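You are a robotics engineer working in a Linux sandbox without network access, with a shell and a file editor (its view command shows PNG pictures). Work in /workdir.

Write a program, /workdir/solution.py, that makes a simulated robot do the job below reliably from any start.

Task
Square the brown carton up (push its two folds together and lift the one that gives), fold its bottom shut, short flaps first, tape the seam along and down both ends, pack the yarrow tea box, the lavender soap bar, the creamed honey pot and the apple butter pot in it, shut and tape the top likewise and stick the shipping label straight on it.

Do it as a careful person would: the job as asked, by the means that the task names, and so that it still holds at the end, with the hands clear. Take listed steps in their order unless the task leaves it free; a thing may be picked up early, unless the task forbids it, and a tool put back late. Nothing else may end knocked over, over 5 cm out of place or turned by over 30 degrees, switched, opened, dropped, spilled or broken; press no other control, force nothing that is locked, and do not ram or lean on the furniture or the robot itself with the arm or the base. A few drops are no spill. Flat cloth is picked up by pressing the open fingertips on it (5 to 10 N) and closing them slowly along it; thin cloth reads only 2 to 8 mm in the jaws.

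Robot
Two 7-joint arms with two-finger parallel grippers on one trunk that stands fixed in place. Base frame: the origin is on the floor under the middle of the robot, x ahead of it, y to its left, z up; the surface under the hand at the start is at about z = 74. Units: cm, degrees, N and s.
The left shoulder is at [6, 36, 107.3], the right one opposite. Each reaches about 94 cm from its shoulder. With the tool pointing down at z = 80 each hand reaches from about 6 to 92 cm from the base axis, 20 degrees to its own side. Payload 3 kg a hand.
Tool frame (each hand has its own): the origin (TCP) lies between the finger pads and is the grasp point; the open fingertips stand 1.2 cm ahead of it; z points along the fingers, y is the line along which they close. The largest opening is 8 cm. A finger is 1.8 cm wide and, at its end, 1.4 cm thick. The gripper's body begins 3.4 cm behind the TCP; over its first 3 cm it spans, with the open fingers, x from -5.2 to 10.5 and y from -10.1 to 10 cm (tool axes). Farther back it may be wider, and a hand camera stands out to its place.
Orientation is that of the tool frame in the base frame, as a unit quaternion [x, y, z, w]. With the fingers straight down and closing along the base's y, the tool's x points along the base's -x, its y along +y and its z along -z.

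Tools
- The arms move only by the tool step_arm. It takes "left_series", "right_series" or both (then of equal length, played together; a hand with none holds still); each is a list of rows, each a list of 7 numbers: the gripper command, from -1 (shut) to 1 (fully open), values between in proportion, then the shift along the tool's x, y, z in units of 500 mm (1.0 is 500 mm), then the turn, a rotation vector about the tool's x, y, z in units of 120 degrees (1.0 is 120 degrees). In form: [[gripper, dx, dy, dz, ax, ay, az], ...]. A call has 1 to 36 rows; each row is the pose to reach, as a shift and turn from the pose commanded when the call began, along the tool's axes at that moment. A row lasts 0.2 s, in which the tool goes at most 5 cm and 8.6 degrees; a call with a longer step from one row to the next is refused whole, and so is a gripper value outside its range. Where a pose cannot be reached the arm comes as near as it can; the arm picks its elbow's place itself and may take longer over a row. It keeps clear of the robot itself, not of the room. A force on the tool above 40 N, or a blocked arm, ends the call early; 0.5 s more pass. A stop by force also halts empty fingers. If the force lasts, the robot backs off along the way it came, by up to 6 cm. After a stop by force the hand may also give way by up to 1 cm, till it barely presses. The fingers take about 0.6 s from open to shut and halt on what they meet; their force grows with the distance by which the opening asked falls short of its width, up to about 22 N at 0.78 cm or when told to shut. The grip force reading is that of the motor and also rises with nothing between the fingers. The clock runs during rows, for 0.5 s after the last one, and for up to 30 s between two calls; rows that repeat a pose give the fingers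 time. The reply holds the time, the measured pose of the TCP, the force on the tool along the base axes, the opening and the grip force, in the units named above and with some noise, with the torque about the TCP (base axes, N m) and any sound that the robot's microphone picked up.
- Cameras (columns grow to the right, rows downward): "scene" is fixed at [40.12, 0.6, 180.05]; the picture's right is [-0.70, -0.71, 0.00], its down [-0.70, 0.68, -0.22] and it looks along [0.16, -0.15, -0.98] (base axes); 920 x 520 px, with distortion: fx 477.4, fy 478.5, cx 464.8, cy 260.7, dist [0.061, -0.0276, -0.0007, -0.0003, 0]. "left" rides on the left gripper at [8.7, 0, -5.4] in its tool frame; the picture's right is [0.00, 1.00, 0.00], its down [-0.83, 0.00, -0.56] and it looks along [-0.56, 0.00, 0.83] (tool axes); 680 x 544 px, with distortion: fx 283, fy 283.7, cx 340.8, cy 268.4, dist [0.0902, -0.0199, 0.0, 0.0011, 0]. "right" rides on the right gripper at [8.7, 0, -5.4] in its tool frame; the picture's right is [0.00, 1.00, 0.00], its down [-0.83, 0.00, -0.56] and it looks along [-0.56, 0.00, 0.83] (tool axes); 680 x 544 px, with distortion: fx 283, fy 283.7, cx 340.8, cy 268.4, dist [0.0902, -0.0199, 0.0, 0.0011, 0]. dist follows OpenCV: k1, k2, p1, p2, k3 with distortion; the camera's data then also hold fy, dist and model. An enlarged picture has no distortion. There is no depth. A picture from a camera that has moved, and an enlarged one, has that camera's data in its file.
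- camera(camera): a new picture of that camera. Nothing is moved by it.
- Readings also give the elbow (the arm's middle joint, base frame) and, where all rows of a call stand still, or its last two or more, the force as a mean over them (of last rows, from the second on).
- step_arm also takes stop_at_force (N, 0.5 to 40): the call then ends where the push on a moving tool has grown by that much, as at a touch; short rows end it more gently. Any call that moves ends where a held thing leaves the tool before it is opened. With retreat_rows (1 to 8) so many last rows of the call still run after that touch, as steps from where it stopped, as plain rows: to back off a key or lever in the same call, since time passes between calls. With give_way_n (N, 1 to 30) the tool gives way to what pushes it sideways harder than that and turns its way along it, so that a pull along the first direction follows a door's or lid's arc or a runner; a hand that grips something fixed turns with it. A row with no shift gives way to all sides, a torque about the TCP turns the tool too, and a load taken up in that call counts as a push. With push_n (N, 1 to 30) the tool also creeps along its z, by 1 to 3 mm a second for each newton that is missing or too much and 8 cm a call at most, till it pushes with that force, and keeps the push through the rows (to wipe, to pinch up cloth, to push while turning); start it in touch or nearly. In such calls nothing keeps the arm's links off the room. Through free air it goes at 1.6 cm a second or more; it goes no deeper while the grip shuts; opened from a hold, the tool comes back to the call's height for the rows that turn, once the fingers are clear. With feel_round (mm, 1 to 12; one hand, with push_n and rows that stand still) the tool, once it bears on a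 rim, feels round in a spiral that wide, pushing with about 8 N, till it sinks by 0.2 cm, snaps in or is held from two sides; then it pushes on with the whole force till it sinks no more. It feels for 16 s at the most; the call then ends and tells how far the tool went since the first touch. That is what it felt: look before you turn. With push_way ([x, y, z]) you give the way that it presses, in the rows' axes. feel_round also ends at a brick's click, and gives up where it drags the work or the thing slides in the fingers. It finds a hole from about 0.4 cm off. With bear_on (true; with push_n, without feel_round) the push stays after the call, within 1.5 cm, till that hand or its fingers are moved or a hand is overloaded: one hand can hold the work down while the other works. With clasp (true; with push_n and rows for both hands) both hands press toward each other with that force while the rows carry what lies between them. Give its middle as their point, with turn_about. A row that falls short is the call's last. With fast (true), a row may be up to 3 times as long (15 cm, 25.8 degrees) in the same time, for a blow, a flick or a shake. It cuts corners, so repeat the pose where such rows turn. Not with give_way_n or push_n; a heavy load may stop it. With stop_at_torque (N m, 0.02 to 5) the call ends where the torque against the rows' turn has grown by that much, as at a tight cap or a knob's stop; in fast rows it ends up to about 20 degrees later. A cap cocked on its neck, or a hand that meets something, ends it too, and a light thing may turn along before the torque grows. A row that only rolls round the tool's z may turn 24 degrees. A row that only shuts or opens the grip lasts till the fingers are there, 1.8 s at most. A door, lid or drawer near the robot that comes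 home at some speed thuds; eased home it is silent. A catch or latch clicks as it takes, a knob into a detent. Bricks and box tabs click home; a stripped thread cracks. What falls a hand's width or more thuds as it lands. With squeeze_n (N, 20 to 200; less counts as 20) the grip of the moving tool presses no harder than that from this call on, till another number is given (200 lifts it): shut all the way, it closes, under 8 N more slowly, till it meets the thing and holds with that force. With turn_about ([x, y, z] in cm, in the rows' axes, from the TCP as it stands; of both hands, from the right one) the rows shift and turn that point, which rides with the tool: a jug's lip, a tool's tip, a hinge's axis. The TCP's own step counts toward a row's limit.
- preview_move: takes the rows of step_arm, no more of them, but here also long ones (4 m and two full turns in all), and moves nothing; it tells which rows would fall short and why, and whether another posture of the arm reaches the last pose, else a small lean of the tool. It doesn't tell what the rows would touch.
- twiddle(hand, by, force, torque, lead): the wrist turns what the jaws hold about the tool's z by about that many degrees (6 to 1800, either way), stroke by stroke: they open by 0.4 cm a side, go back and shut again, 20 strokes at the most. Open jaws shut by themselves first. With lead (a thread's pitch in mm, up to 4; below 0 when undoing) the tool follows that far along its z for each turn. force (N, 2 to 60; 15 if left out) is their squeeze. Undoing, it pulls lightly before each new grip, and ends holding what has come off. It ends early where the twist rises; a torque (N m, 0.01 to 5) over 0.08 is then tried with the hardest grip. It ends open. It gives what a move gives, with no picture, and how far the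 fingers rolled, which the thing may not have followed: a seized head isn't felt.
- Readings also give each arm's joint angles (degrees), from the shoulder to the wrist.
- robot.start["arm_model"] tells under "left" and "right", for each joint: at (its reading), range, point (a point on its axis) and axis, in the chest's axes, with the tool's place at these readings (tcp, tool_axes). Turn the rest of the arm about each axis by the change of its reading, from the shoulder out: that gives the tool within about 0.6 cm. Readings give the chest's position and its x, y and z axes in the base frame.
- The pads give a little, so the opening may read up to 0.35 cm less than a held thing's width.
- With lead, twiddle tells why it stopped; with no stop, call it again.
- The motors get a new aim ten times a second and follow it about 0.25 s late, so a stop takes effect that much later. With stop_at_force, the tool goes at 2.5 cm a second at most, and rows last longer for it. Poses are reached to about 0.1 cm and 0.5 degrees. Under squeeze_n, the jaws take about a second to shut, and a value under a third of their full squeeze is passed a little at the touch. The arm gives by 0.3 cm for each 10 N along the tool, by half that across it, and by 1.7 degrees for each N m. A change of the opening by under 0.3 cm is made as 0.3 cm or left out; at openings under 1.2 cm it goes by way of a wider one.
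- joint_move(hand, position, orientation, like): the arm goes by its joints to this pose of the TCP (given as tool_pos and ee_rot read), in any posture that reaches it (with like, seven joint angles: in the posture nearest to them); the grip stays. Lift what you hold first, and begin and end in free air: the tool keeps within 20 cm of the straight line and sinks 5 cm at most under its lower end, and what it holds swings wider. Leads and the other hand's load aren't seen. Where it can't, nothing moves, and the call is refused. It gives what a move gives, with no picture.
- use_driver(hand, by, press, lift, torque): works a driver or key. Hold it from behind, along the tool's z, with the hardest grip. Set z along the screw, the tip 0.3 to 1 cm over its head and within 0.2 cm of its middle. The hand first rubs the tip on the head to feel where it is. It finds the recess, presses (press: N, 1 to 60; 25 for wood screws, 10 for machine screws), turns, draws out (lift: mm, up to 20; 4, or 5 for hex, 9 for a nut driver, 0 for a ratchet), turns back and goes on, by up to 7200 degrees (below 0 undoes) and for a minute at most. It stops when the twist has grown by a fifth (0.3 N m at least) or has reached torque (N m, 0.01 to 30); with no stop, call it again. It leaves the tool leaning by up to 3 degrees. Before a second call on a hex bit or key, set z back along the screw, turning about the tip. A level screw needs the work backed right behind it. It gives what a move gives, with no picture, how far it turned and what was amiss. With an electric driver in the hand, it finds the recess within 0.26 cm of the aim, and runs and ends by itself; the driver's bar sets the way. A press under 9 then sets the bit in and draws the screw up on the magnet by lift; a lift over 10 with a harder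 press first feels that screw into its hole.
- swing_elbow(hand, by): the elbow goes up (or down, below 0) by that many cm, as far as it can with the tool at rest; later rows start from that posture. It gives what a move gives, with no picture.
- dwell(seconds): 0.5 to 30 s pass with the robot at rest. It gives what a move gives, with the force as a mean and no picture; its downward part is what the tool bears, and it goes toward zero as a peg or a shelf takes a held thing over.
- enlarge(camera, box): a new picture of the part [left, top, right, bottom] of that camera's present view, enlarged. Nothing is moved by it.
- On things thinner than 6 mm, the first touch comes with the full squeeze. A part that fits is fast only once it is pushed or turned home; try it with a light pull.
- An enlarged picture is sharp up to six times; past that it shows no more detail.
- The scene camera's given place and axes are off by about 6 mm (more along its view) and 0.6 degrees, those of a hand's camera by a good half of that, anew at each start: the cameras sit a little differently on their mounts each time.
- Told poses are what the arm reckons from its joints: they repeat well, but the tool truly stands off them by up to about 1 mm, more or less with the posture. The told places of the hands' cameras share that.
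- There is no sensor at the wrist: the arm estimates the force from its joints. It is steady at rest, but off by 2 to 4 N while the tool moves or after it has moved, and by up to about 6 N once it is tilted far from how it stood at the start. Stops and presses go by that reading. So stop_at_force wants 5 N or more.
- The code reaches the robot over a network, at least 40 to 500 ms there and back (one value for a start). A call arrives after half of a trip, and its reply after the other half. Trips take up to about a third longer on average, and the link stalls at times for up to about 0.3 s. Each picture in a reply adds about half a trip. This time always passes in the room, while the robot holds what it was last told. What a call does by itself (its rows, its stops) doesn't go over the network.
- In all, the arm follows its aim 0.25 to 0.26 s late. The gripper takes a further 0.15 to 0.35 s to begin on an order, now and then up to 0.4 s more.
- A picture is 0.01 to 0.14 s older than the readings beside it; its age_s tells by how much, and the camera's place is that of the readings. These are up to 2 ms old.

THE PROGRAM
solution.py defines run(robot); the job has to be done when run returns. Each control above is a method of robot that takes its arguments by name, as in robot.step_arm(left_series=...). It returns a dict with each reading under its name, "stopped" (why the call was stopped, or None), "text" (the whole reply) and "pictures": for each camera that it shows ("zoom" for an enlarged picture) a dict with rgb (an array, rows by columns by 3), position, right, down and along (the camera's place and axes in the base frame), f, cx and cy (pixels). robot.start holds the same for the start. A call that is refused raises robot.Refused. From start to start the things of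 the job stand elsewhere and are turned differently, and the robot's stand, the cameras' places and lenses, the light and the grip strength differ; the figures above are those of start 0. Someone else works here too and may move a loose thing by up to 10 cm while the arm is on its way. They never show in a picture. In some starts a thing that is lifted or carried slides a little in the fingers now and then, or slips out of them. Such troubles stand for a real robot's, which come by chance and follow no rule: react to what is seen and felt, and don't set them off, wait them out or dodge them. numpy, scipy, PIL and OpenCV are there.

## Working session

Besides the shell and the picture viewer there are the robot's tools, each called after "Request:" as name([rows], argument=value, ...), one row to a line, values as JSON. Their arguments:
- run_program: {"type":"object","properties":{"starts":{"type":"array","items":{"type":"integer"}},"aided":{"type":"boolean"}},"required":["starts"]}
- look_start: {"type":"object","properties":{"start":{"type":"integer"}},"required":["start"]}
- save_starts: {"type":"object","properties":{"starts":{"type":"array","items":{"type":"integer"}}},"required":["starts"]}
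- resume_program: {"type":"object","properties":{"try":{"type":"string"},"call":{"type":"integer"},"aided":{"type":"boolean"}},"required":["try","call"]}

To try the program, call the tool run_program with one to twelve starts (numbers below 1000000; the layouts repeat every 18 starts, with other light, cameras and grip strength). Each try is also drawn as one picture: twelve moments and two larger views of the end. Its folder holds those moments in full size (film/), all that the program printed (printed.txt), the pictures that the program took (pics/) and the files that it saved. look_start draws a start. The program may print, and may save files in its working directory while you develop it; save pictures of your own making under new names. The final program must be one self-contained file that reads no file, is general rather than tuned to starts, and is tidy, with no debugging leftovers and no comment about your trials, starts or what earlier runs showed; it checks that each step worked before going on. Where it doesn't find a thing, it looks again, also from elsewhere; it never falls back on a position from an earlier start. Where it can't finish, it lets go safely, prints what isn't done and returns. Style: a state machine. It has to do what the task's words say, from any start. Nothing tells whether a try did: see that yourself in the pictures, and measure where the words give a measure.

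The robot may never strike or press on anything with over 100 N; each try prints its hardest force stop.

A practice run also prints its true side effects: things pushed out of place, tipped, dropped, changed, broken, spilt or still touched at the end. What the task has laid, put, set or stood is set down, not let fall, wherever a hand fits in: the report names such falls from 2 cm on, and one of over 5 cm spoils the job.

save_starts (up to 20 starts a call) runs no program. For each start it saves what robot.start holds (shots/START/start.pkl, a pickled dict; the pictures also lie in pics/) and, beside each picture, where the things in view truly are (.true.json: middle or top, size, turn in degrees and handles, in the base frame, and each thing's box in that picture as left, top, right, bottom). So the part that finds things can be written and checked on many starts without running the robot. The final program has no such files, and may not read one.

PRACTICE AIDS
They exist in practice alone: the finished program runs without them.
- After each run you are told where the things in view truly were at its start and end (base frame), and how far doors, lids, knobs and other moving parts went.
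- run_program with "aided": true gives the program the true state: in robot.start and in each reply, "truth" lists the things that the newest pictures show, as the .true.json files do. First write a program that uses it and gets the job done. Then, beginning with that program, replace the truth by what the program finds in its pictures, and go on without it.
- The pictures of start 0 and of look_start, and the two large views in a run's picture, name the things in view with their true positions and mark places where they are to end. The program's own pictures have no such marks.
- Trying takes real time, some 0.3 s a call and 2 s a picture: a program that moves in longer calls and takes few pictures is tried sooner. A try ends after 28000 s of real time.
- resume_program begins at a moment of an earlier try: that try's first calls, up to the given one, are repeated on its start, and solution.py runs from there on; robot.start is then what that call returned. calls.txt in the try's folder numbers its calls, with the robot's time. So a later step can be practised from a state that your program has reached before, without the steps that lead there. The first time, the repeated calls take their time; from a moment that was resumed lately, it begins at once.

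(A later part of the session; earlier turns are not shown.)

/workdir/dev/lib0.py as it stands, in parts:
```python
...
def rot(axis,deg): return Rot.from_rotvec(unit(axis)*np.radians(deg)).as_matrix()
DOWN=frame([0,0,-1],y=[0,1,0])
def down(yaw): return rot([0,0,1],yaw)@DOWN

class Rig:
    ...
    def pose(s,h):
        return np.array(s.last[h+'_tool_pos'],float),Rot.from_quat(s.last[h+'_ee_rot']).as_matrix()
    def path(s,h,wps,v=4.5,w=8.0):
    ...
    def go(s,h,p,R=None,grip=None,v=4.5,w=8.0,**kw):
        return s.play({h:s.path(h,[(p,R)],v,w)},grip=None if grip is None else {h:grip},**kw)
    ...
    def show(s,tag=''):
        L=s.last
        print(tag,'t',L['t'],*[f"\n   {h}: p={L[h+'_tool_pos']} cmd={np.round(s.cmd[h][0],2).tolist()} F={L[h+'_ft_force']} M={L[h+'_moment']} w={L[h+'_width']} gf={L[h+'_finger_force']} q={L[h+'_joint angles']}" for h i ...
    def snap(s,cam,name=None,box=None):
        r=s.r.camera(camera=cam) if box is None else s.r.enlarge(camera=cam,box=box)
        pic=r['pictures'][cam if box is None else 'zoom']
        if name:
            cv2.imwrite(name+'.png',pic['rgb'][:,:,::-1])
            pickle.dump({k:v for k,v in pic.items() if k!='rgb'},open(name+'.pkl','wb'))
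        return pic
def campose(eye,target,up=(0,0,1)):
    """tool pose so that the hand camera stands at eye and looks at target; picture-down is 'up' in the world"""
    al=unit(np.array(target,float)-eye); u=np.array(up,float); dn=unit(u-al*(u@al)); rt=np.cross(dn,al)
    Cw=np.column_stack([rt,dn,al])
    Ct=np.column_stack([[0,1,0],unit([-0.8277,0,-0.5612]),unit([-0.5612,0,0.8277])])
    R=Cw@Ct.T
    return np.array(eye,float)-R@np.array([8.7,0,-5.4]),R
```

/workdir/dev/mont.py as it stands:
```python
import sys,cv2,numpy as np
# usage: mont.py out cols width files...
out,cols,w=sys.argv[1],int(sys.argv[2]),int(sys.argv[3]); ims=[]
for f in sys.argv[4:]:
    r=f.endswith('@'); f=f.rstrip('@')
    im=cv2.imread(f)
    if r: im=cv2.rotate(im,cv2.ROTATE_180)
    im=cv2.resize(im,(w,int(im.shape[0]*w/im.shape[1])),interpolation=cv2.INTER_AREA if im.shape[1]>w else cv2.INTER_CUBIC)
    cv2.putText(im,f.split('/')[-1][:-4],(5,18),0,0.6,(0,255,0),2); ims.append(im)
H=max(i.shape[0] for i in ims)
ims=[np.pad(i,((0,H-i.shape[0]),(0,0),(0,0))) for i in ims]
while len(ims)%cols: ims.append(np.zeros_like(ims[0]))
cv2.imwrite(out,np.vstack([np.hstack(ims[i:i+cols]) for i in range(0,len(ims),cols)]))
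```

View /workdir/dev/t.jpg

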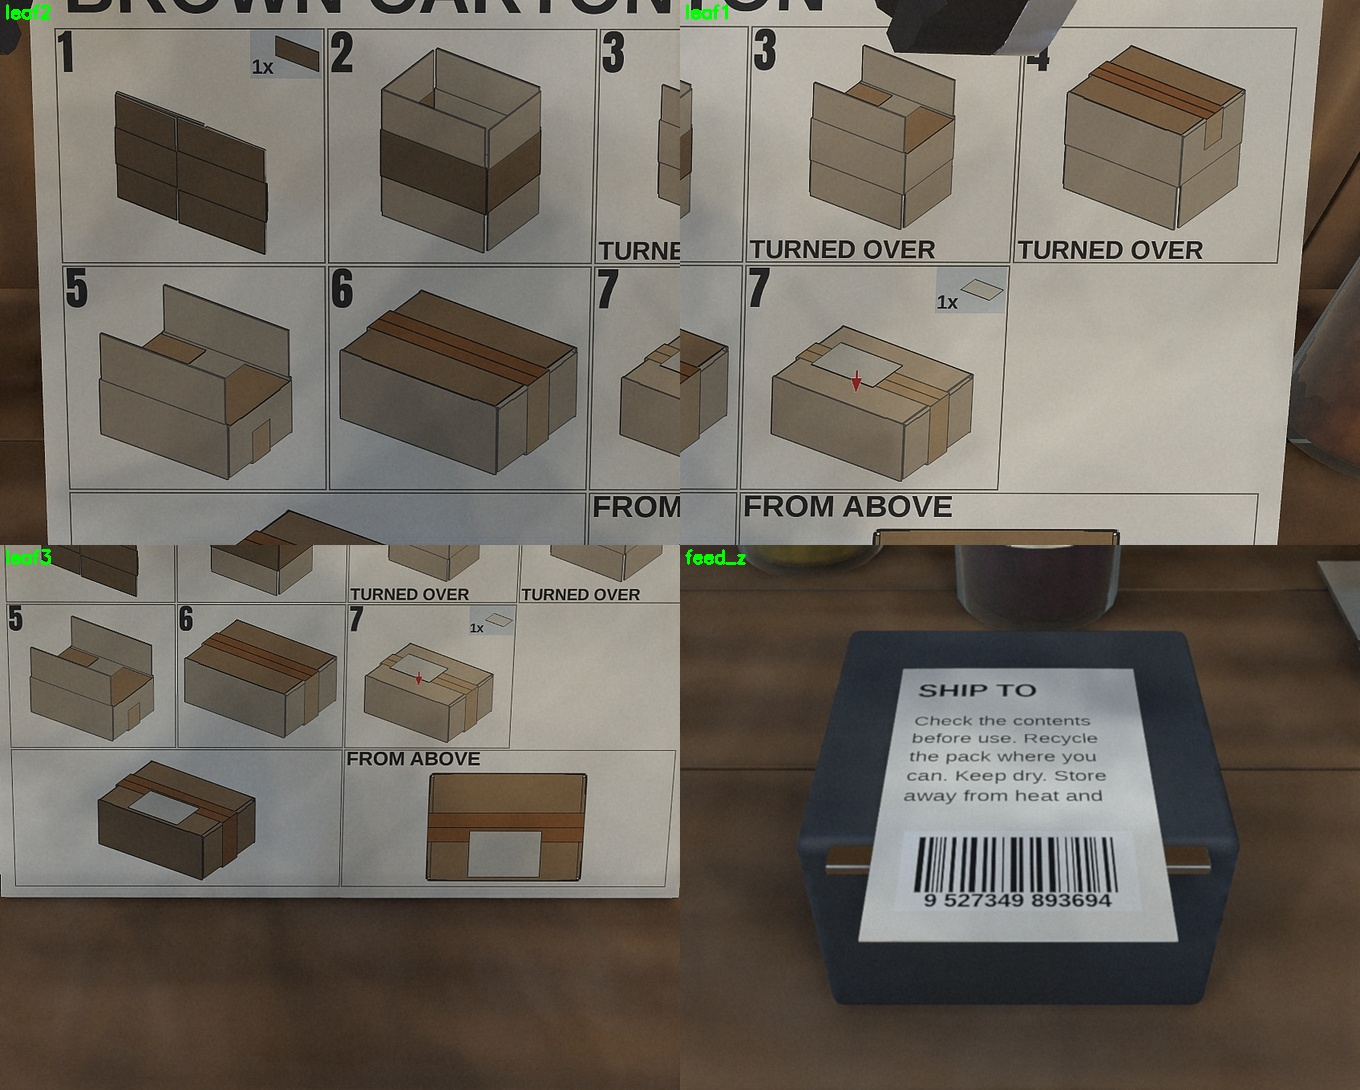

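View /workdir/dev/t2.jpg

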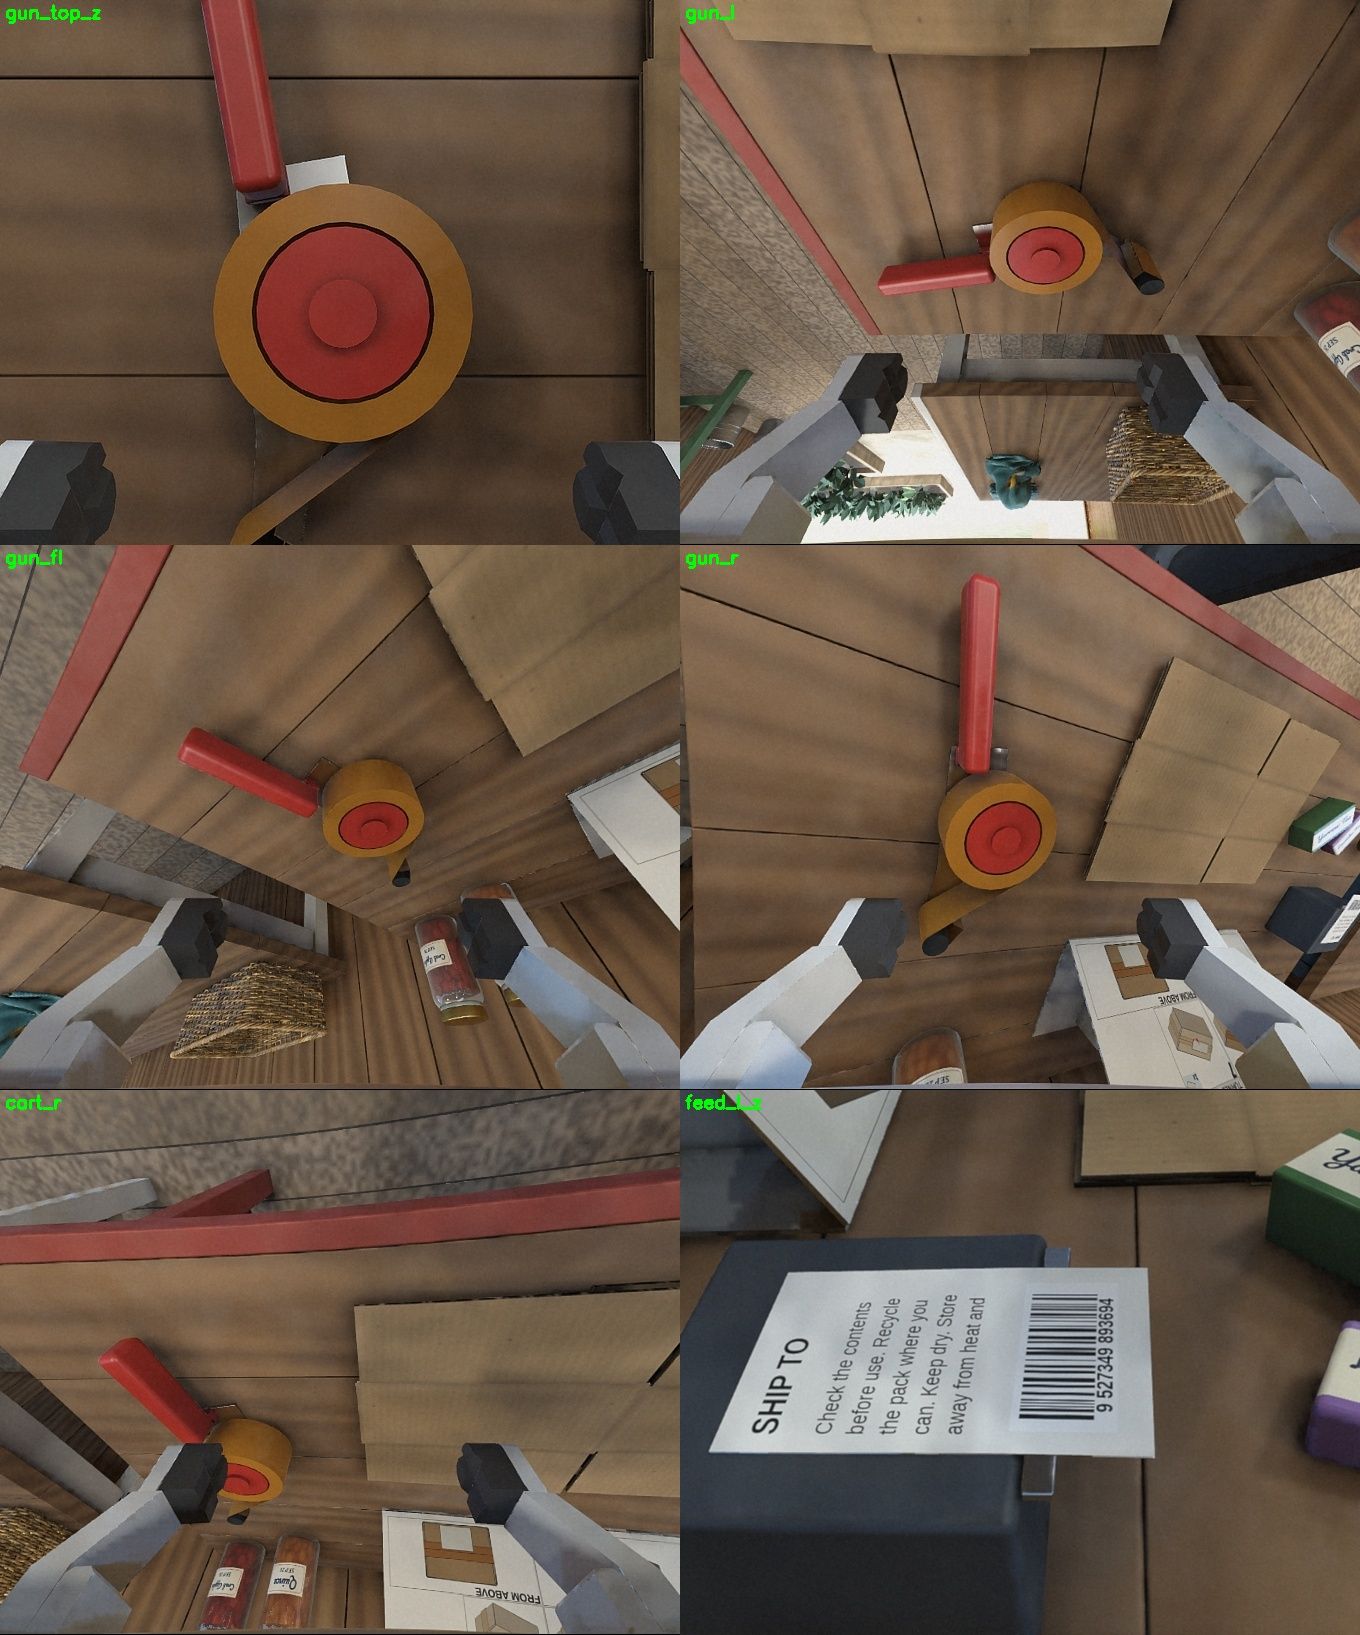

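```bash
cd /workdir; cat > dev/kin.py <<'EOF'
import numpy as np, pickle
from scipy.spatial.transform import Rotation as Rot
def axrot(a,t):
    K=np.array([[0,-a[2],a[1]],[a[2],0,-a[0]],[-a[1],a[0],0]])
    return np.eye(3)+np.sin(t)*K+(1-np.cos(t))*K@K
class Arm:
    def __init__(s,m,chest=(0,0,107.3)):
        s.q0=np.radians(m['at']); s.lim=np.radians(m['range']); s.P=np.array(m['point'])+chest; s.A=np.array(m['axis']); s.A/=np.linalg.norm(s.A,axis=1)[:,None]
        s.tcp=np.array(m['tcp'])+chest; s.R0=np.array(m['tool_axes']).T
    def fk(s,q,full=False):
        R=np.eye(3); t=np.zeros(3); P=[];A=[]
        for i in range(7):
            P.append(R@s.P[i]+t); A.append(R@s.A[i])
            Ri=axrot(s.A[i],q[i]-s.q0[i]); t=t+R@(s.P[i]-Ri@s.P[i]); R=R@Ri
        p=R@s.tcp+t; Rt=R@s.R0
        return (p,Rt,np.array(P),np.array(A)) if full else (p,Rt)
    def ik(s,p,R,q,iters=60,qn=None,margin=3):
        q=np.array(q,float); lo=s.lim[:,0]+np.radians(margin); hi=s.lim[:,1]-np.radians(margin)
        for k in range(iters):
            pp,RR,P,A=s.fk(q,True)
            e=np.r_[(p-pp)/30,Rot.from_matrix(R@RR.T).as_rotvec()]
            if np.linalg.norm(e)<2e-4 and (qn is None or k>8): break
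            J=np.vstack([np.cross(A,pp-P).T/30,A.T])
            w=np.ones(7)
            for _ in range(3):
                Jw=J*w; Ji=Jw.T@np.linalg.inv(Jw@Jw.T+1e-3*np.eye(6))
                dq=Ji@e
                if qn is not None and k<iters-10: dq+=(np.diag(w)-Ji@Jw)@(0.1*(qn-q))
                bad=((q+dq<lo)&(dq<0)|(q+dq>hi)&(dq>0))&(w>0)
                if not bad.any(): break
                w[bad]=0
            m=np.abs(dq).max()
            if m>0.3: dq*=0.3/m
            q=np.clip(q+dq,lo,hi)
        pp,RR=s.fk(q)
        return q,np.linalg.norm(p-pp),np.degrees(np.linalg.norm(Rot.from_matrix(R@RR.T).as_rotvec()))
def arms():
    s=pickle.load(open('/workdir/shots/0/start.pkl','rb'))
    return {h:Arm(s['arm_model'][h]) for h in('left','right')}
if __name__=='__main__':
    A=arms(); np.set_printoptions(precision=2,suppress=True)
    print(A['right'].fk(np.radians([4.4, 13.6, 8.7, 108.7, -10.3, 38.2, 19.3])))
    print(A['left'].fk(np.radians([21.3, -2.0, 7.4, 128.4, 0.3, 53.5, 28.5])))
    for h in A: print(h,*A[h].fk(np.zeros(7),True),sep='\n')
EOF
python3 dev/kin.py
cat > solution.py <<'EOF'
import sys; sys.path.insert(0,'/workdir/dev')
from lib0 import *
def view(g,h,eye,tg,up,name,zoom=None):
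    p,R=campose(np.array(eye,float),tg,up=up)
    g.go(h,p,R); print(name,np.round(p,1),g.last[h+'_tool_pos']); g.cmd[h]=g.pose(h)
    g.snap(h,name)
    if zoom: g.snap(h,name+'_z',box=[340-zoom,268-int(zoom*.8),340+zoom,268+int(zoom*.8)])
def run(robot):
    g=Rig(robot)
    H=np.array([51.5,-72.9,76.9]); R=down(10)
    g.go('right',H+[0,0,15],R); g.snap('right','above')
    g.go('right',H+[0,0,0.3],R,v=2); g.show('at')
    g.go('right',H+[0,0,0.3],R,grip=-1); g.show('shut'); g.snap('right','held')
    g.go('right',H+[0,0,25],R,v=2); g.show('lifted'); g.snap('right','lifted'); print(g.last['text'])
    print([t for t in g.last['truth'] if 'gun' in t['name']])
    g.go('right',[50,-30,102],down(90)); g.show('mid')
    print([t for t in g.last['truth'] if 'gun' in t['name']])
    g.snap('scene','sc1')
    g.snap('right','r1')
    # roller is ~23 cm along +y from the hand
    view(g,'left',[46,14,102],[47,-7,102],(0,0,1),'v1',120)
    view(g,'left',[47,2,118],[47,-7,102],(0,-1,0),'v2',120)
    view(g,'left',[62,6,104],[47,-7,102],(0,0,1),'v3',120)
    view(g,'left',[34,6,104],[47,-7,102],(0,0,1),'v4',120)
    g.snap('scene','sc2')
EOF
```

```text
(array([ 72.1 , -21.95, 106.18]), array([[-0.94, -0.  ,  0.35],
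       [-0.  ,  1.  ,  0.  ],
       [-0.35, -0.  , -0.94]]))
(array([ 51.4 ,  11.1 , 102.32]), array([[-1.,  0.,  0.],
       [ 0.,  1., -0.],
       [-0., -0., -1.]]))
left
[ -2.8   36.   198.01]
[[ 1.  0. -0.]
 [-0.  1.  0.]
 [ 0. -0.  1.]]
[[  6.    36.   107.3 ]
 [  6.    36.   107.3 ]
 [  6.    36.   138.9 ]
 [ 14.25  36.   138.9 ]
 [  6.01  36.   177.3 ]
 [  6.01  36.   177.3 ]
 [ -2.79  36.   188.01]]
[[ 0.  0. -1.]
 [-0.  1.  0.]
 [ 0.  0. -1.]
 [ 0.  1. -0.]
 [-0. -0. -1.]
 [ 0.  1. -0.]
 [ 0. -0. -1.]]
right
[ -2.81 -35.99 198.  ]
[[ 1.  0. -0.]
 [-0.  1.  0.]
 [ 0. -0.  1.]]
[[  6.   -36.   107.3 ]
 [  6.   -36.   107.3 ]
 [  6.   -36.   138.9 ]
 [ 14.24 -36.   138.9 ]
 [  5.99 -35.99 177.3 ]
 [  5.99 -35.99 177.3 ]
 [ -2.81 -35.99 188.  ]]
[[ 0.  0.  1.]
 [ 0.  1.  0.]
 [-0.  0.  1.]
 [ 0.  1. -0.]
 [-0.  0.  1.]
 [ 0.  1. -0.]
 [-0.  0.  1.]]
```

Request:
run_program(starts=[8], aided=true)

```text
start 8: the program ran to its end; ended at 30 s after 23 calls; force stops 0; side effects: order gun is still touched; picture: runs/005_start8/film.png
truly, at the start (base frame, cm): brown carton middle [56.8, -24.2, 74.2], turned -90.0 degrees; yarrow tea box middle [56.6, -6.0, 75.8], turned 133.0 degrees; brown carton inside top [52.4, -24.2, 82.8], turned -90.0 degrees; lavender soap bar middle [57.3, 4.5, 75.3], turned 158.0 degrees; creamed honey pot middle [40.0, 3.2, 76.0], turned 143.0 degrees; apple butter pot middle [58.0, 20.8, 76.0], turned -142.0 degrees; shipping label middle [73.0, 8.0, 81.5], turned -90.0 degrees; brown carton front bottom flap middle [47.4, -24.2, 74.2], turned to 0.0 degrees (shut 90.0, open 0.0); brown carton left bottom flap middle [47.8, -20.7, 74.9], turned to 0.0 degrees (shut 90.0, open 0.0); brown carton back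 bottom flap middle [47.5, -41.2, 75.2], turned to 0.0 degrees (shut 90.0, open 0.0); label feeder middle [75.6, 8.0, 77.7], turned -90.0 degrees; brown carton left wall middle [56.8, -20.7, 74.9], turned to 2.0 degrees (shut 90.0, open 0.0); brown carton back wall middle [56.8, -41.2, 75.2], turned to 178.0 degrees (shut 90.0, open 0.0); brown carton left top flap middle [65.8, -20.7, 74.9], turned to 0.0 degrees (shut 90.0, open 0.0); brown carton front top flap middle [66.2, -24.2, 74.2], turned to 0.0 degrees (shut 90.0, open 0.0); brown carton back top flap middle [66.2, -41.2, 75.2], turned to 0.0 degrees (shut 90.0, open 0.0)
truly, at the end (base frame, cm): brown carton middle [56.8, -24.2, 74.2], turned -90.0 degrees; yarrow tea box middle [56.6, -6.0, 75.8], turned 133.0 degrees; brown carton inside top [52.4, -24.2, 82.8], turned -90.0 degrees; lavender soap bar middle [57.3, 4.5, 75.3], turned 158.0 degrees; creamed honey pot middle [40.0, 3.2, 76.0], turned 143.0 degrees; apple butter pot middle [58.0, 20.8, 76.0], turned -142.0 degrees; shipping label middle [73.0, 8.0, 81.5], turned -90.0 degrees; red tape gun middle [48.3, -24.0, 94.9], turned 90.0 degrees; brown carton front bottom flap middle [47.4, -24.2, 74.2], turned to 0.0 degrees (shut 90.0, open 0.0); brown carton left bottom flap middle [47.8, -20.7, 74.9], turned to 0.0 degrees (shut 90.0, open 0.0); brown carton back bottom flap middle [47.5, -41.2, 75.2], turned to 0.0 degrees (shut 90.0, open 0.0); brown carton left wall middle [56.8, -20.7, 74.9], turned to 2.0 degrees (shut 90.0, open 0.0); brown carton back wall middle [56.8, -41.2, 75.2], turned to 178.0 degrees (shut 90.0, open 0.0); brown carton front top flap middle [66.2, -24.2, 74.2], turned to 0.0 degrees (shut 90.0, open 0.0); brown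 carton left top flap middle [65.8, -20.7, 74.9], turned to 0.0 degrees (shut 90.0, open 0.0); brown carton back top flap middle [66.2, -41.2, 75.2], turned to 0.0 degrees (shut 90.0, open 0.0)
truly, parts that move: brown carton front bottom flap turns from 90 (shut) to 0 (open) degrees: 0 at the start, 0 to 0 on the way, 0 at the end; brown carton left bottom flap turns from 90 (shut) to 0 (open) degrees: 0 at the start, 0 to 0 on the way, 0 at the end; brown carton back bottom flap turns from 90 (shut) to 0 (open) degrees: 0 at the start, 0 to 0 on the way, 0 at the end; brown carton left wall turns from 90 (shut) to 0 (open) degrees: 2 at the start, 2 to 2 on the way, 2 at the end; brown carton back wall turns from 90 (shut) to 0 (open) degrees: 178 at the start, 178 to 178 on the way, 178 at the end; brown carton left top flap turns from 90 (shut) to 0 (open) degrees: 0 at the start, 0 to 0 on the way, 0 at the end; brown carton front top flap turns from 90 (shut) to 0 (open) degrees: 0 at the start, 0 to 0 on the way, 0 at the end; brown carton back top flap turns from 90 (shut) to 0 (open) degrees: 0 at the start, 0 to 0 on the way, 0 at the end
-2.0, 7.4, 128.4, 0.3, 53.5, 28.6] 
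   right: p=[51.5, -72.92, 77.22] cmd=[51.5, -72.9, 77.2] F=[-0.7, 1.2, 1.4] M=[-0.18, -0.1, -0.03] w=8.0 gf=0.0 q=[-23.0, 36.7, -15.1, 117.0, 19.3, 28.7, -62.3]
shut t 7.7 
   left: p=[51.32, 11.07, 102.27] cmd=[51.32, 11.08, 102.27] F=[0.3, 0.6, -2.2] M=[-0.01, 0.16, 0.02] w=8.0 gf=0.0 q=[21.3, -2.0, 7.4, 128.4, 0.3, 53.5, 28.6] 
   right: p=[51.49, -72.91, 77.21] cmd=[51.5, -72.9, 77.2] F=[-0.4, 0.8, 1.0] M=[-0.19, -0.04, -0.1] w=2.2 gf=21.3 q=[-23.0, 36.6, -15.1, 117.1, 19.3, 28.6, -62.2]
lifted t 11.3 
   left: p=[51.33, 11.06, 102.27] cmd=[51.32, 11.08, 102.27] F=[0.5, 0.3, -2.1] M=[0.07, 0.22, -0.01] w=8.0 gf=0.0 q=[21.3, -2.0, 7.4, 128.4, 0.3, 53.6, 28.6] 
   right: p=[51.47, -72.93, 101.89] cmd=[51.5, -72.9, 101.9] F=[-0.6, 0.8, -4.8] M=[-0.25, 0.35, -0.2] w=2.2 gf=20.9 q=[-17.2, 10.3, -22.7, 114.2, 4.2, 56.7, -51.9]
t: 11.3
left_tool_pos: [51.33, 11.06, 102.27]
left_ee_rot: [0.0, 1.0, 0.0, 0.0]
left_ft_force: [0.5, 0.3, -2.1]
left_moment: [0.07, 0.22, -0.01]
left_width: 8.0
left_finger_force: 0.0
left_joint angles: [21.3, -2.0, 7.4, 128.4, 0.3, 53.6, 28.6]
left_elbow: [12.21, 32.4, 139.19]
right_tool_pos: [51.47, -72.93, 101.89]
right_ee_rot: [-0.087, 0.996, -0.002, -0.005]
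right_ft_force: [-0.6, 0.8, -4.8]
right_moment: [-0.25, 0.35, -0.2]
right_width: 2.2
right_finger_force: 20.9
right_joint angles: [-17.2, 10.3, -22.7, 114.2, 4.2, 56.7, -51.9]
right_elbow: [17.6, -42.91, 136.99]
right joints allow a turn about the tool's z of: [200.0, -160.0]
chest position: [0.01, -0.02, 107.3]
chest axes: [[1.0, 0.0, -0.0001], [0.0, 1.0, 0.0002], [0.0001, -0.0002, 1.0]]
[{'name': 'red tape gun', 'centre': [57.1, -70.2, 94.7], 'size': [30.7, 12.5, 5.8], 'yaw': 10.0, 'tilt': 47, 'foot_top_z': [81.4, 108.0], 'handles': [[51.1, -73.0, 101.6]]}]
mid t 14.6 
   left: p=[51.32, 11.11, 102.26] cmd=[51.32, 11.08, 102.27] F=[0.0, 0.9, -0.2] M=[-0.11, -0.07, -0.05] w=8.0 gf=0.1 q=[21.3, -2.0, 7.4, 128.5, 0.3, 53.5, 28.5] 
   right: p=[49.99, -29.98, 102.06] cmd=[50.0, -30.0, 102.0] F=[-0.1, -0.8, -3.9] M=[-0.4, -0.21, -0.11] w=2.2 gf=20.6 q=[8.7, -14.3, -0.7, 142.5, -0.9, 51.5, -81.6]
[{'name': 'red tape gun', 'centre': [48.3, -24.0, 94.9], 'size': [30.7, 12.5, 5.8], 'yaw': 90.0, 'tilt': 47, 'foot_top_z': [81.6, 108.2], 'handles': [[50.0, -30.3, 101.8]]}]
v1 [ 46.4   4.7 106.2] [46.45, 4.6, 106.21]
v2 [ 47.   -6.2 111.9] [47.08, -6.16, 111.8]
v3 [ 54.7  -0.4 107.2] [54.63, -0.37, 107.27]
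v4 [ 40.9  -0.9 107.1] [40.87, -0.98, 107.09]
```

```bash
cd /workdir/runs/005_start8; python3 ../../dev/mont.py /workdir/dev/t.jpg 2 680 held.png lifted.png v1.png@ v3.png@ v4.png@ sc1.png
```

```text
(no output)
```

View /workdir/dev/t.jpg

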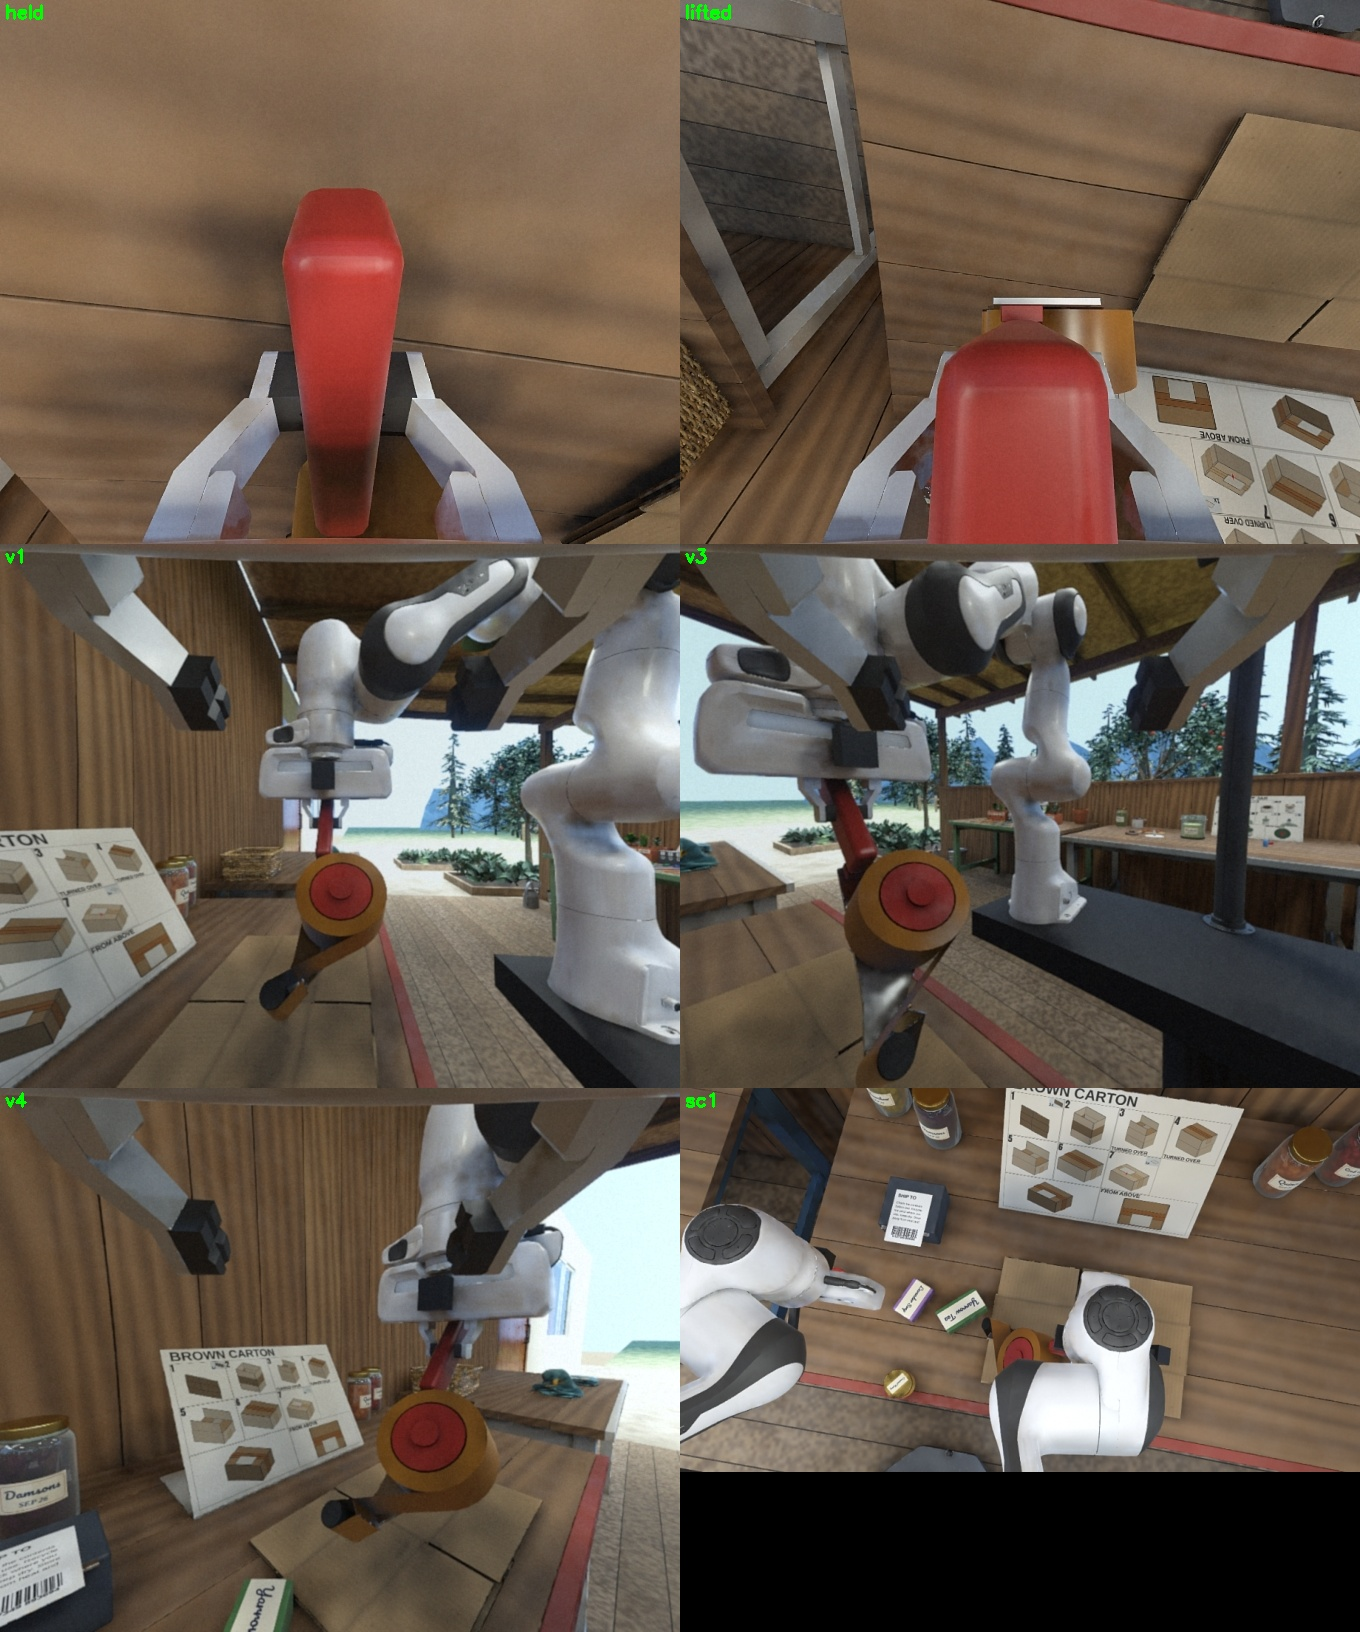

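```bash
cd /workdir; cat > solution.py <<'EOF'
import sys; sys.path.insert(0,'/workdir/dev')
from lib0 import *
def proj(pic,P):
    d=np.asarray(P,float)-pic['position']; return np.array([pic['cx']+pic['f']*(d@pic['right'])/(d@pic['along']),pic['cy']+pic['f']*(d@pic['down'])/(d@pic['along'])])
def zoomat(g,h,P,half,name):
    pic=g.snap(h,name); u,v=proj(pic,P)
    g.snap(h,name+'_z',box=[int(u-half),int(v-half*.8),int(u+half),int(v+half*.8)])
def run(robot):
    g=Rig(robot)
    g.go('right',[55,-50,100],DOWN); g.snap('right')
    G=[t for t in g.last['truth'] if 'gun' in t['name']][0]; print(G)
    c=np.array(G['centre']); a=rot([0,0,1],G['yaw'])
    head=c+a@[13,-2,0]
    for i,(off,z) in enumerate([((0,0),98),((-4,0),92),((0,8),92),((0,-8),92)]):
        R=down(G['yaw'])@rot([0,1,0],-12)
        eye=head+a@[off[0],off[1],0]; eye[2]=z+2
        g.go('right',eye-R@[8.7,0,-5.4],R); print(g.last['right_tool_pos'],g.cmd['right'][0]); g.cmd['right']=g.pose('right')
        zoomat(g,'right',head,70,f'h{i}')
    R=down(G['yaw'])@rot([0,1,0],-12)
    eye=c+[0,0,40]
    g.go('right',eye-R@[8.7,0,-5.4],R); g.cmd['right']=g.pose('right'); zoomat(g,'right',c,150,'whole')
    for i,yaw in enumerate((-90,-130,60)):
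        d=a@rot([0,0,1],yaw)@[1,0,0]
        p,R=campose(head-d*15+[0,0,10],head)
        g.go('right',[p[0],p[1],100],R)
        g.go('right',p,R); print(g.last['right_tool_pos'],g.cmd['right'][0]); g.cmd['right']=g.pose('right')
        zoomat(g,'right',head,80,f's{i}')
        g.go('right',[p[0],p[1],100],R)
    g.go('right',[95,-60,110],DOWN); print(g.last['text']); print(g.last['stopped'])
    print(robot.preview_move(right_series=[[1,-0.5,0,0,0,0,0]])['text'])
EOF
```

```text
(no output)
```

Request:
run_program(starts=[10], aided=true)

```text
start 10: the program crashed; ended at 7 s after 5 calls; force stops 0; side effects: none; picture: runs/006_start10/film.png
truly, at the start (base frame, cm): brown carton middle [51.9, -9.3, 74.2], turned -76.0 degrees; yarrow tea box middle [66.7, 28.5, 75.8], turned 173.0 degrees; brown carton inside top [47.5, -10.5, 82.8], turned -76.0 degrees; lavender soap bar middle [58.1, 17.7, 75.3], turned -165.0 degrees; creamed honey pot middle [44.5, 11.7, 76.0], turned -168.0 degrees; apple butter pot middle [46.5, 28.1, 76.0], turned 136.0 degrees; shipping label middle [77.3, 21.2, 81.5], turned -92.0 degrees; brown carton back top flap middle [65.2, -23.5, 75.2], turned to 0.0 degrees (shut 90.0, open 0.0); label feeder middle [79.9, 21.2, 77.7], turned -92.0 degrees; brown carton back wall middle [56.1, -25.8, 75.2], turned to 178.0 degrees (shut 90.0, open 0.0); brown carton right top flap middle [65.7, -27.0, 74.5], turned to -0.0 degrees (shut 90.0, open 0.0); brown carton front top flap middle [60.9, -7.0, 74.2], turned to 0.0 degrees (shut 90.0, open 0.0); brown carton left top flap middle [59.7, -3.7, 74.9], turned to 0.0 degrees (shut 90.0, open 0.0); brown carton right wall middle [57.0, -29.2, 74.5], turned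 to 2.0 degrees (shut 90.0, open 0.0); carton leaflet middle [89.2, -14.9, 87.3], turned -81.0 degrees; brown carton left wall middle [51.0, -5.9, 74.9], turned to 2.0 degrees (shut 90.0, open 0.0)
truly, at the end (base frame, cm): brown carton middle [51.9, -9.3, 74.2], turned -76.0 degrees; yarrow tea box middle [66.7, 28.5, 75.8], turned 173.0 degrees; brown carton inside top [47.5, -10.5, 82.8], turned -76.0 degrees; lavender soap bar middle [58.1, 17.7, 75.3], turned -165.0 degrees; creamed honey pot middle [44.5, 11.7, 76.0], turned -168.0 degrees; apple butter pot middle [46.5, 28.1, 76.0], turned 136.0 degrees; shipping label middle [77.3, 21.2, 81.5], turned -92.0 degrees; jar of quince middle [98.0, -53.0, 82.2], turned -86.0 degrees; jar of crab apples middle [103.0, -66.0, 82.2], turned -77.0 degrees; red tape gun middle [60.4, -54.6, 76.9], turned 10.0 degrees; label feeder middle [79.9, 21.2, 77.7], turned -92.0 degrees; brown carton right top flap middle [65.7, -27.0, 74.5], turned to -0.0 degrees (shut 90.0, open 0.0); brown carton back top flap middle [65.2, -23.5, 75.2], turned to 0.0 degrees (shut 90.0, open 0.0); carton leaflet middle [89.2, -14.9, 87.3], turned -81.0 degrees; brown carton left top flap middle [59.7, -3.7, 74.9], turned to 0.0 degrees (shut 90.0, open 0.0); brown carton right wall middle [57.0, -29.2, 74.5], turned to 2.0 degrees (shut 90.0, open 0.0)
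truly, parts that move: brown carton back top flap turns from 90 (shut) to 0 (open) degrees: 0 at the start, 0 to 0 on the way, 0 at the end; brown carton back wall turns from 90 (shut) to 0 (open) degrees: 178 at the start, 178 to 178 on the way, 178 at the end; brown carton right top flap turns from 90 (shut) to 0 (open) degrees: -0 at the start, -0 to -0 on the way, -0 at the end; brown carton front top flap turns from 90 (shut) to 0 (open) degrees: 0 at the start, 0 to 0 on the way, 0 at the end; brown carton left top flap turns from 90 (shut) to 0 (open) degrees: 0 at the start, 0 to 0 on the way, 0 at the end; brown carton right wall turns from 90 (shut) to 0 (open) degrees: 2 at the start, 2 to 2 on the way, 2 at the end; brown carton left wall turns from 90 (shut) to 0 (open) degrees: 2 at the start, 2 to 2 on the way, 2 at the end; brown carton right bottom flap turns from 90 (shut) to 0 (open) degrees: -0 at the start, -0 to -0 on the way, -0 at the end
{'name': 'red tape gun', 'centre': [60.4, -54.6, 76.9], 'size': [30.7, 12.5, 5.8], 'yaw': 10.0, 'tilt': 0, 'foot_top_z': [74.0, 79.8], 'handles': [[51.5, -57.9, 76.9]]}
[83.0, -52.71, 96.59] [ 83.03606345 -52.6395045   96.52683467]
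Traceback (most recent call last):
  File "solution.py", line 18, in run
    zoomat(g,'right',head,70,f'h{i}')
    ~~~~~~^^^^^^^^^^^^^^^^^^^^^^^^^^^
  File "solution.py", line 7, in zoomat
    g.snap(h,name+'_z',box=[int(u-half),int(v-half*.8),int(u+half),int(v+half*.8)])
    ~~~~~~^^^^^^^^^^^^^^^^^^^^^^^^^^^^^^^^^^^^^^^^^^^^^^^^^^^^^^^^^^^^^^^^^^^^^^^^^
  File "/workdir/dev/lib0.py", line 59, in snap
    r=s.r.camera(camera=cam) if box is None else s.r.enlarge(camera=cam,box=box)
                                                 ~~~~~~~~~~~^^^^^^^^^^^^^^^^^^^^
Refused: -82 is not a number from 0 to 544
```

```bash
cd /workdir; sed -i 's/rot(\[0,1,0\],-12)/rot([0,1,0],15)/; s/u,v=proj(pic,P)/u,v=proj(pic,P); u=np.clip(u,half,680-half); v=np.clip(v,half*.8,544-half*.8)/' solution.py
```

```text
(no output)
```

Request:
run_program(starts=[10], aided=true)

```text
start 10: the program ran to its end; ended at 39 s after 34 calls; force stops 0; side effects: none; picture: runs/007_start10/film.png
truly, at the start (base frame, cm): brown carton middle [51.9, -9.3, 74.2], turned -76.0 degrees; yarrow tea box middle [66.7, 28.5, 75.8], turned 173.0 degrees; brown carton inside top [47.5, -10.5, 82.8], turned -76.0 degrees; lavender soap bar middle [58.1, 17.7, 75.3], turned -165.0 degrees; creamed honey pot middle [44.5, 11.7, 76.0], turned -168.0 degrees; apple butter pot middle [46.5, 28.1, 76.0], turned 136.0 degrees; shipping label middle [77.3, 21.2, 81.5], turned -92.0 degrees; brown carton back top flap middle [65.2, -23.5, 75.2], turned to 0.0 degrees (shut 90.0, open 0.0); label feeder middle [79.9, 21.2, 77.7], turned -92.0 degrees; brown carton back wall middle [56.1, -25.8, 75.2], turned to 178.0 degrees (shut 90.0, open 0.0); brown carton right top flap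 middle [65.7, -27.0, 74.5], turned to -0.0 degrees (shut 90.0, open 0.0); brown carton front top flap middle [60.9, -7.0, 74.2], turned to 0.0 degrees (shut 90.0, open 0.0); brown carton left top flap middle [59.7, -3.7, 74.9], turned to 0.0 degrees (shut 90.0, open 0.0); brown carton right wall middle [57.0, -29.2, 74.5], turned to 2.0 degrees (shut 90.0, open 0.0); carton leaflet middle [89.2, -14.9, 87.3], turned -81.0 degrees; brown carton left wall middle [51.0, -5.9, 74.9], turned to 2.0 degrees (shut 90.0, open 0.0)
truly, at the end (base frame, cm): brown carton middle [51.9, -9.3, 74.2], turned -76.0 degrees; yarrow tea box middle [66.7, 28.5, 75.8], turned 173.0 degrees; lavender soap bar middle [58.1, 17.7, 75.3], turned -165.0 degrees; creamed honey pot middle [44.5, 11.7, 76.0], turned -168.0 degrees; apple butter pot middle [46.5, 28.1, 76.0], turned 136.0 degrees; shipping label middle [77.3, 21.2, 81.5], turned -92.0 degrees; red tape gun middle [60.4, -54.6, 76.9], turned 10.0 degrees; jar of quince middle [98.0, -53.0, 82.2], turned -86.0 degrees; brown carton right top flap middle [65.7, -27.0, 74.5], turned to -0.0 degrees (shut 90.0, open 0.0); brown carton right wall middle [57.0, -29.2, 74.5], turned to 2.0 degrees (shut 90.0, open 0.0); brown carton back top flap middle [65.2, -23.5, 75.2], turned to 0.0 degrees (shut 90.0, open 0.0); brown carton back wall middle [56.1, -25.8, 75.2], turned to 178.0 degrees (shut 90.0, open 0.0); label feeder middle [79.9, 21.2, 77.7], turned -92.0 degrees; brown carton right bottom flap middle [48.3, -31.4, 74.5], turned to -0.0 degrees (shut 90.0, open 0.0); brown carton back bottom flap middle [47.0, -28.1, 75.2], turned to 0.0 degrees (shut 90.0, open 0.0); carton leaflet middle [89.2, -14.9, 87.3], turned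 -81.0 degrees
truly, parts that move: brown carton back top flap turns from 90 (shut) to 0 (open) degrees: 0 at the start, 0 to 0 on the way, 0 at the end; brown carton back wall turns from 90 (shut) to 0 (open) degrees: 178 at the start, 178 to 178 on the way, 178 at the end; brown carton right top flap turns from 90 (shut) to 0 (open) degrees: -0 at the start, -0 to -0 on the way, -0 at the end; brown carton front top flap turns from 90 (shut) to 0 (open) degrees: 0 at the start, 0 to 0 on the way, 0 at the end; brown carton left top flap turns from 90 (shut) to 0 (open) degrees: 0 at the start, 0 to 0 on the way, 0 at the end; brown carton right wall turns from 90 (shut) to 0 (open) degrees: 2 at the start, 2 to 2 on the way, 2 at the end; brown carton left wall turns from 90 (shut) to 0 (open) degrees: 2 at the start, 2 to 2 on the way, 2 at the end; brown carton right bottom flap turns from 90 (shut) to 0 (open) degrees: -0 at the start, -0 to -0 on the way, -0 at the end
{'name': 'red tape gun', 'centre': [60.4, -54.6, 76.9], 'size': [30.7, 12.5, 5.8], 'yaw': 10.0, 'tilt': 0, 'foot_top_z': [74.0, 79.8], 'handles': [[51.5, -57.9, 76.9]]}
[79.43, -52.97, 92.76] [ 80.44929314 -53.0956219   92.53227485]
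[76.46, -53.87, 86.54] [ 76.51006213 -53.79021461  86.53227485]
[79.06, -45.17, 86.52] [ 79.06010772 -45.21715987  86.53227485]
[80.0, -50.98, 86.65] [ 81.83847856 -60.97408392  86.53227485]
[72.83, -49.51, 85.26] [ 72.69797791 -49.48128224  85.18253485]
[75.96, -50.18, 85.15] [ 76.00251289 -50.06396091  85.18253485]
[75.15, -51.65, 85.12] [ 71.87204076 -58.92178697  85.18253485]
t: 38.2
left_tool_pos: [57.53, 25.34, 103.86]
left_ee_rot: [0.0, 1.0, 0.0, 0.0]
left_ft_force: [-0.5, 0.0, -0.3]
left_moment: [0.05, -0.17, -0.1]
left_width: 7.99
left_finger_force: 0.1
left_joint angles: [8.1, -1.6, 3.5, 125.5, 0.2, 56.2, 11.6]
left_elbow: [13.21, 34.51, 139.11]
right_tool_pos: [74.99, -51.55, 85.28]
right_ee_rot: [0.955, 0.226, -0.187, 0.043]
right_ft_force: [-1.6, -0.9, 0.2]
right_moment: [0.26, -0.23, -0.05]
right_width: 7.99
right_finger_force: 0.0
right_joint angles: [25.0, 98.1, -101.5, 57.4, 83.8, 106.6, 118.7]
right_elbow: [37.99, -29.99, 104.49]
right hand out of reach, approached as far as the arm can: row 1 (row 1: joint 2, 7 at its end (1 is at the shoulder); short by 2.4 cm and 7.0 degrees)
right joints allow a turn about the tool's z of: [0.0, -330.0]
chest position: [-0.01, 0.0, 107.31]
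chest axes: [[1.0, 0.0, 0.0], [0.0, 1.0, 0.0], [0.0, 0.0, 1.0]]
None
every row is in reach
```

```bash
cd /workdir/runs/007_start10; python3 ../../dev/mont.py /workdir/dev/t.jpg 2 680 h0_z.png h1_z.png h2_z.png whole_z.png s0_z.png s1_z.png
```

```text
(no output)
```

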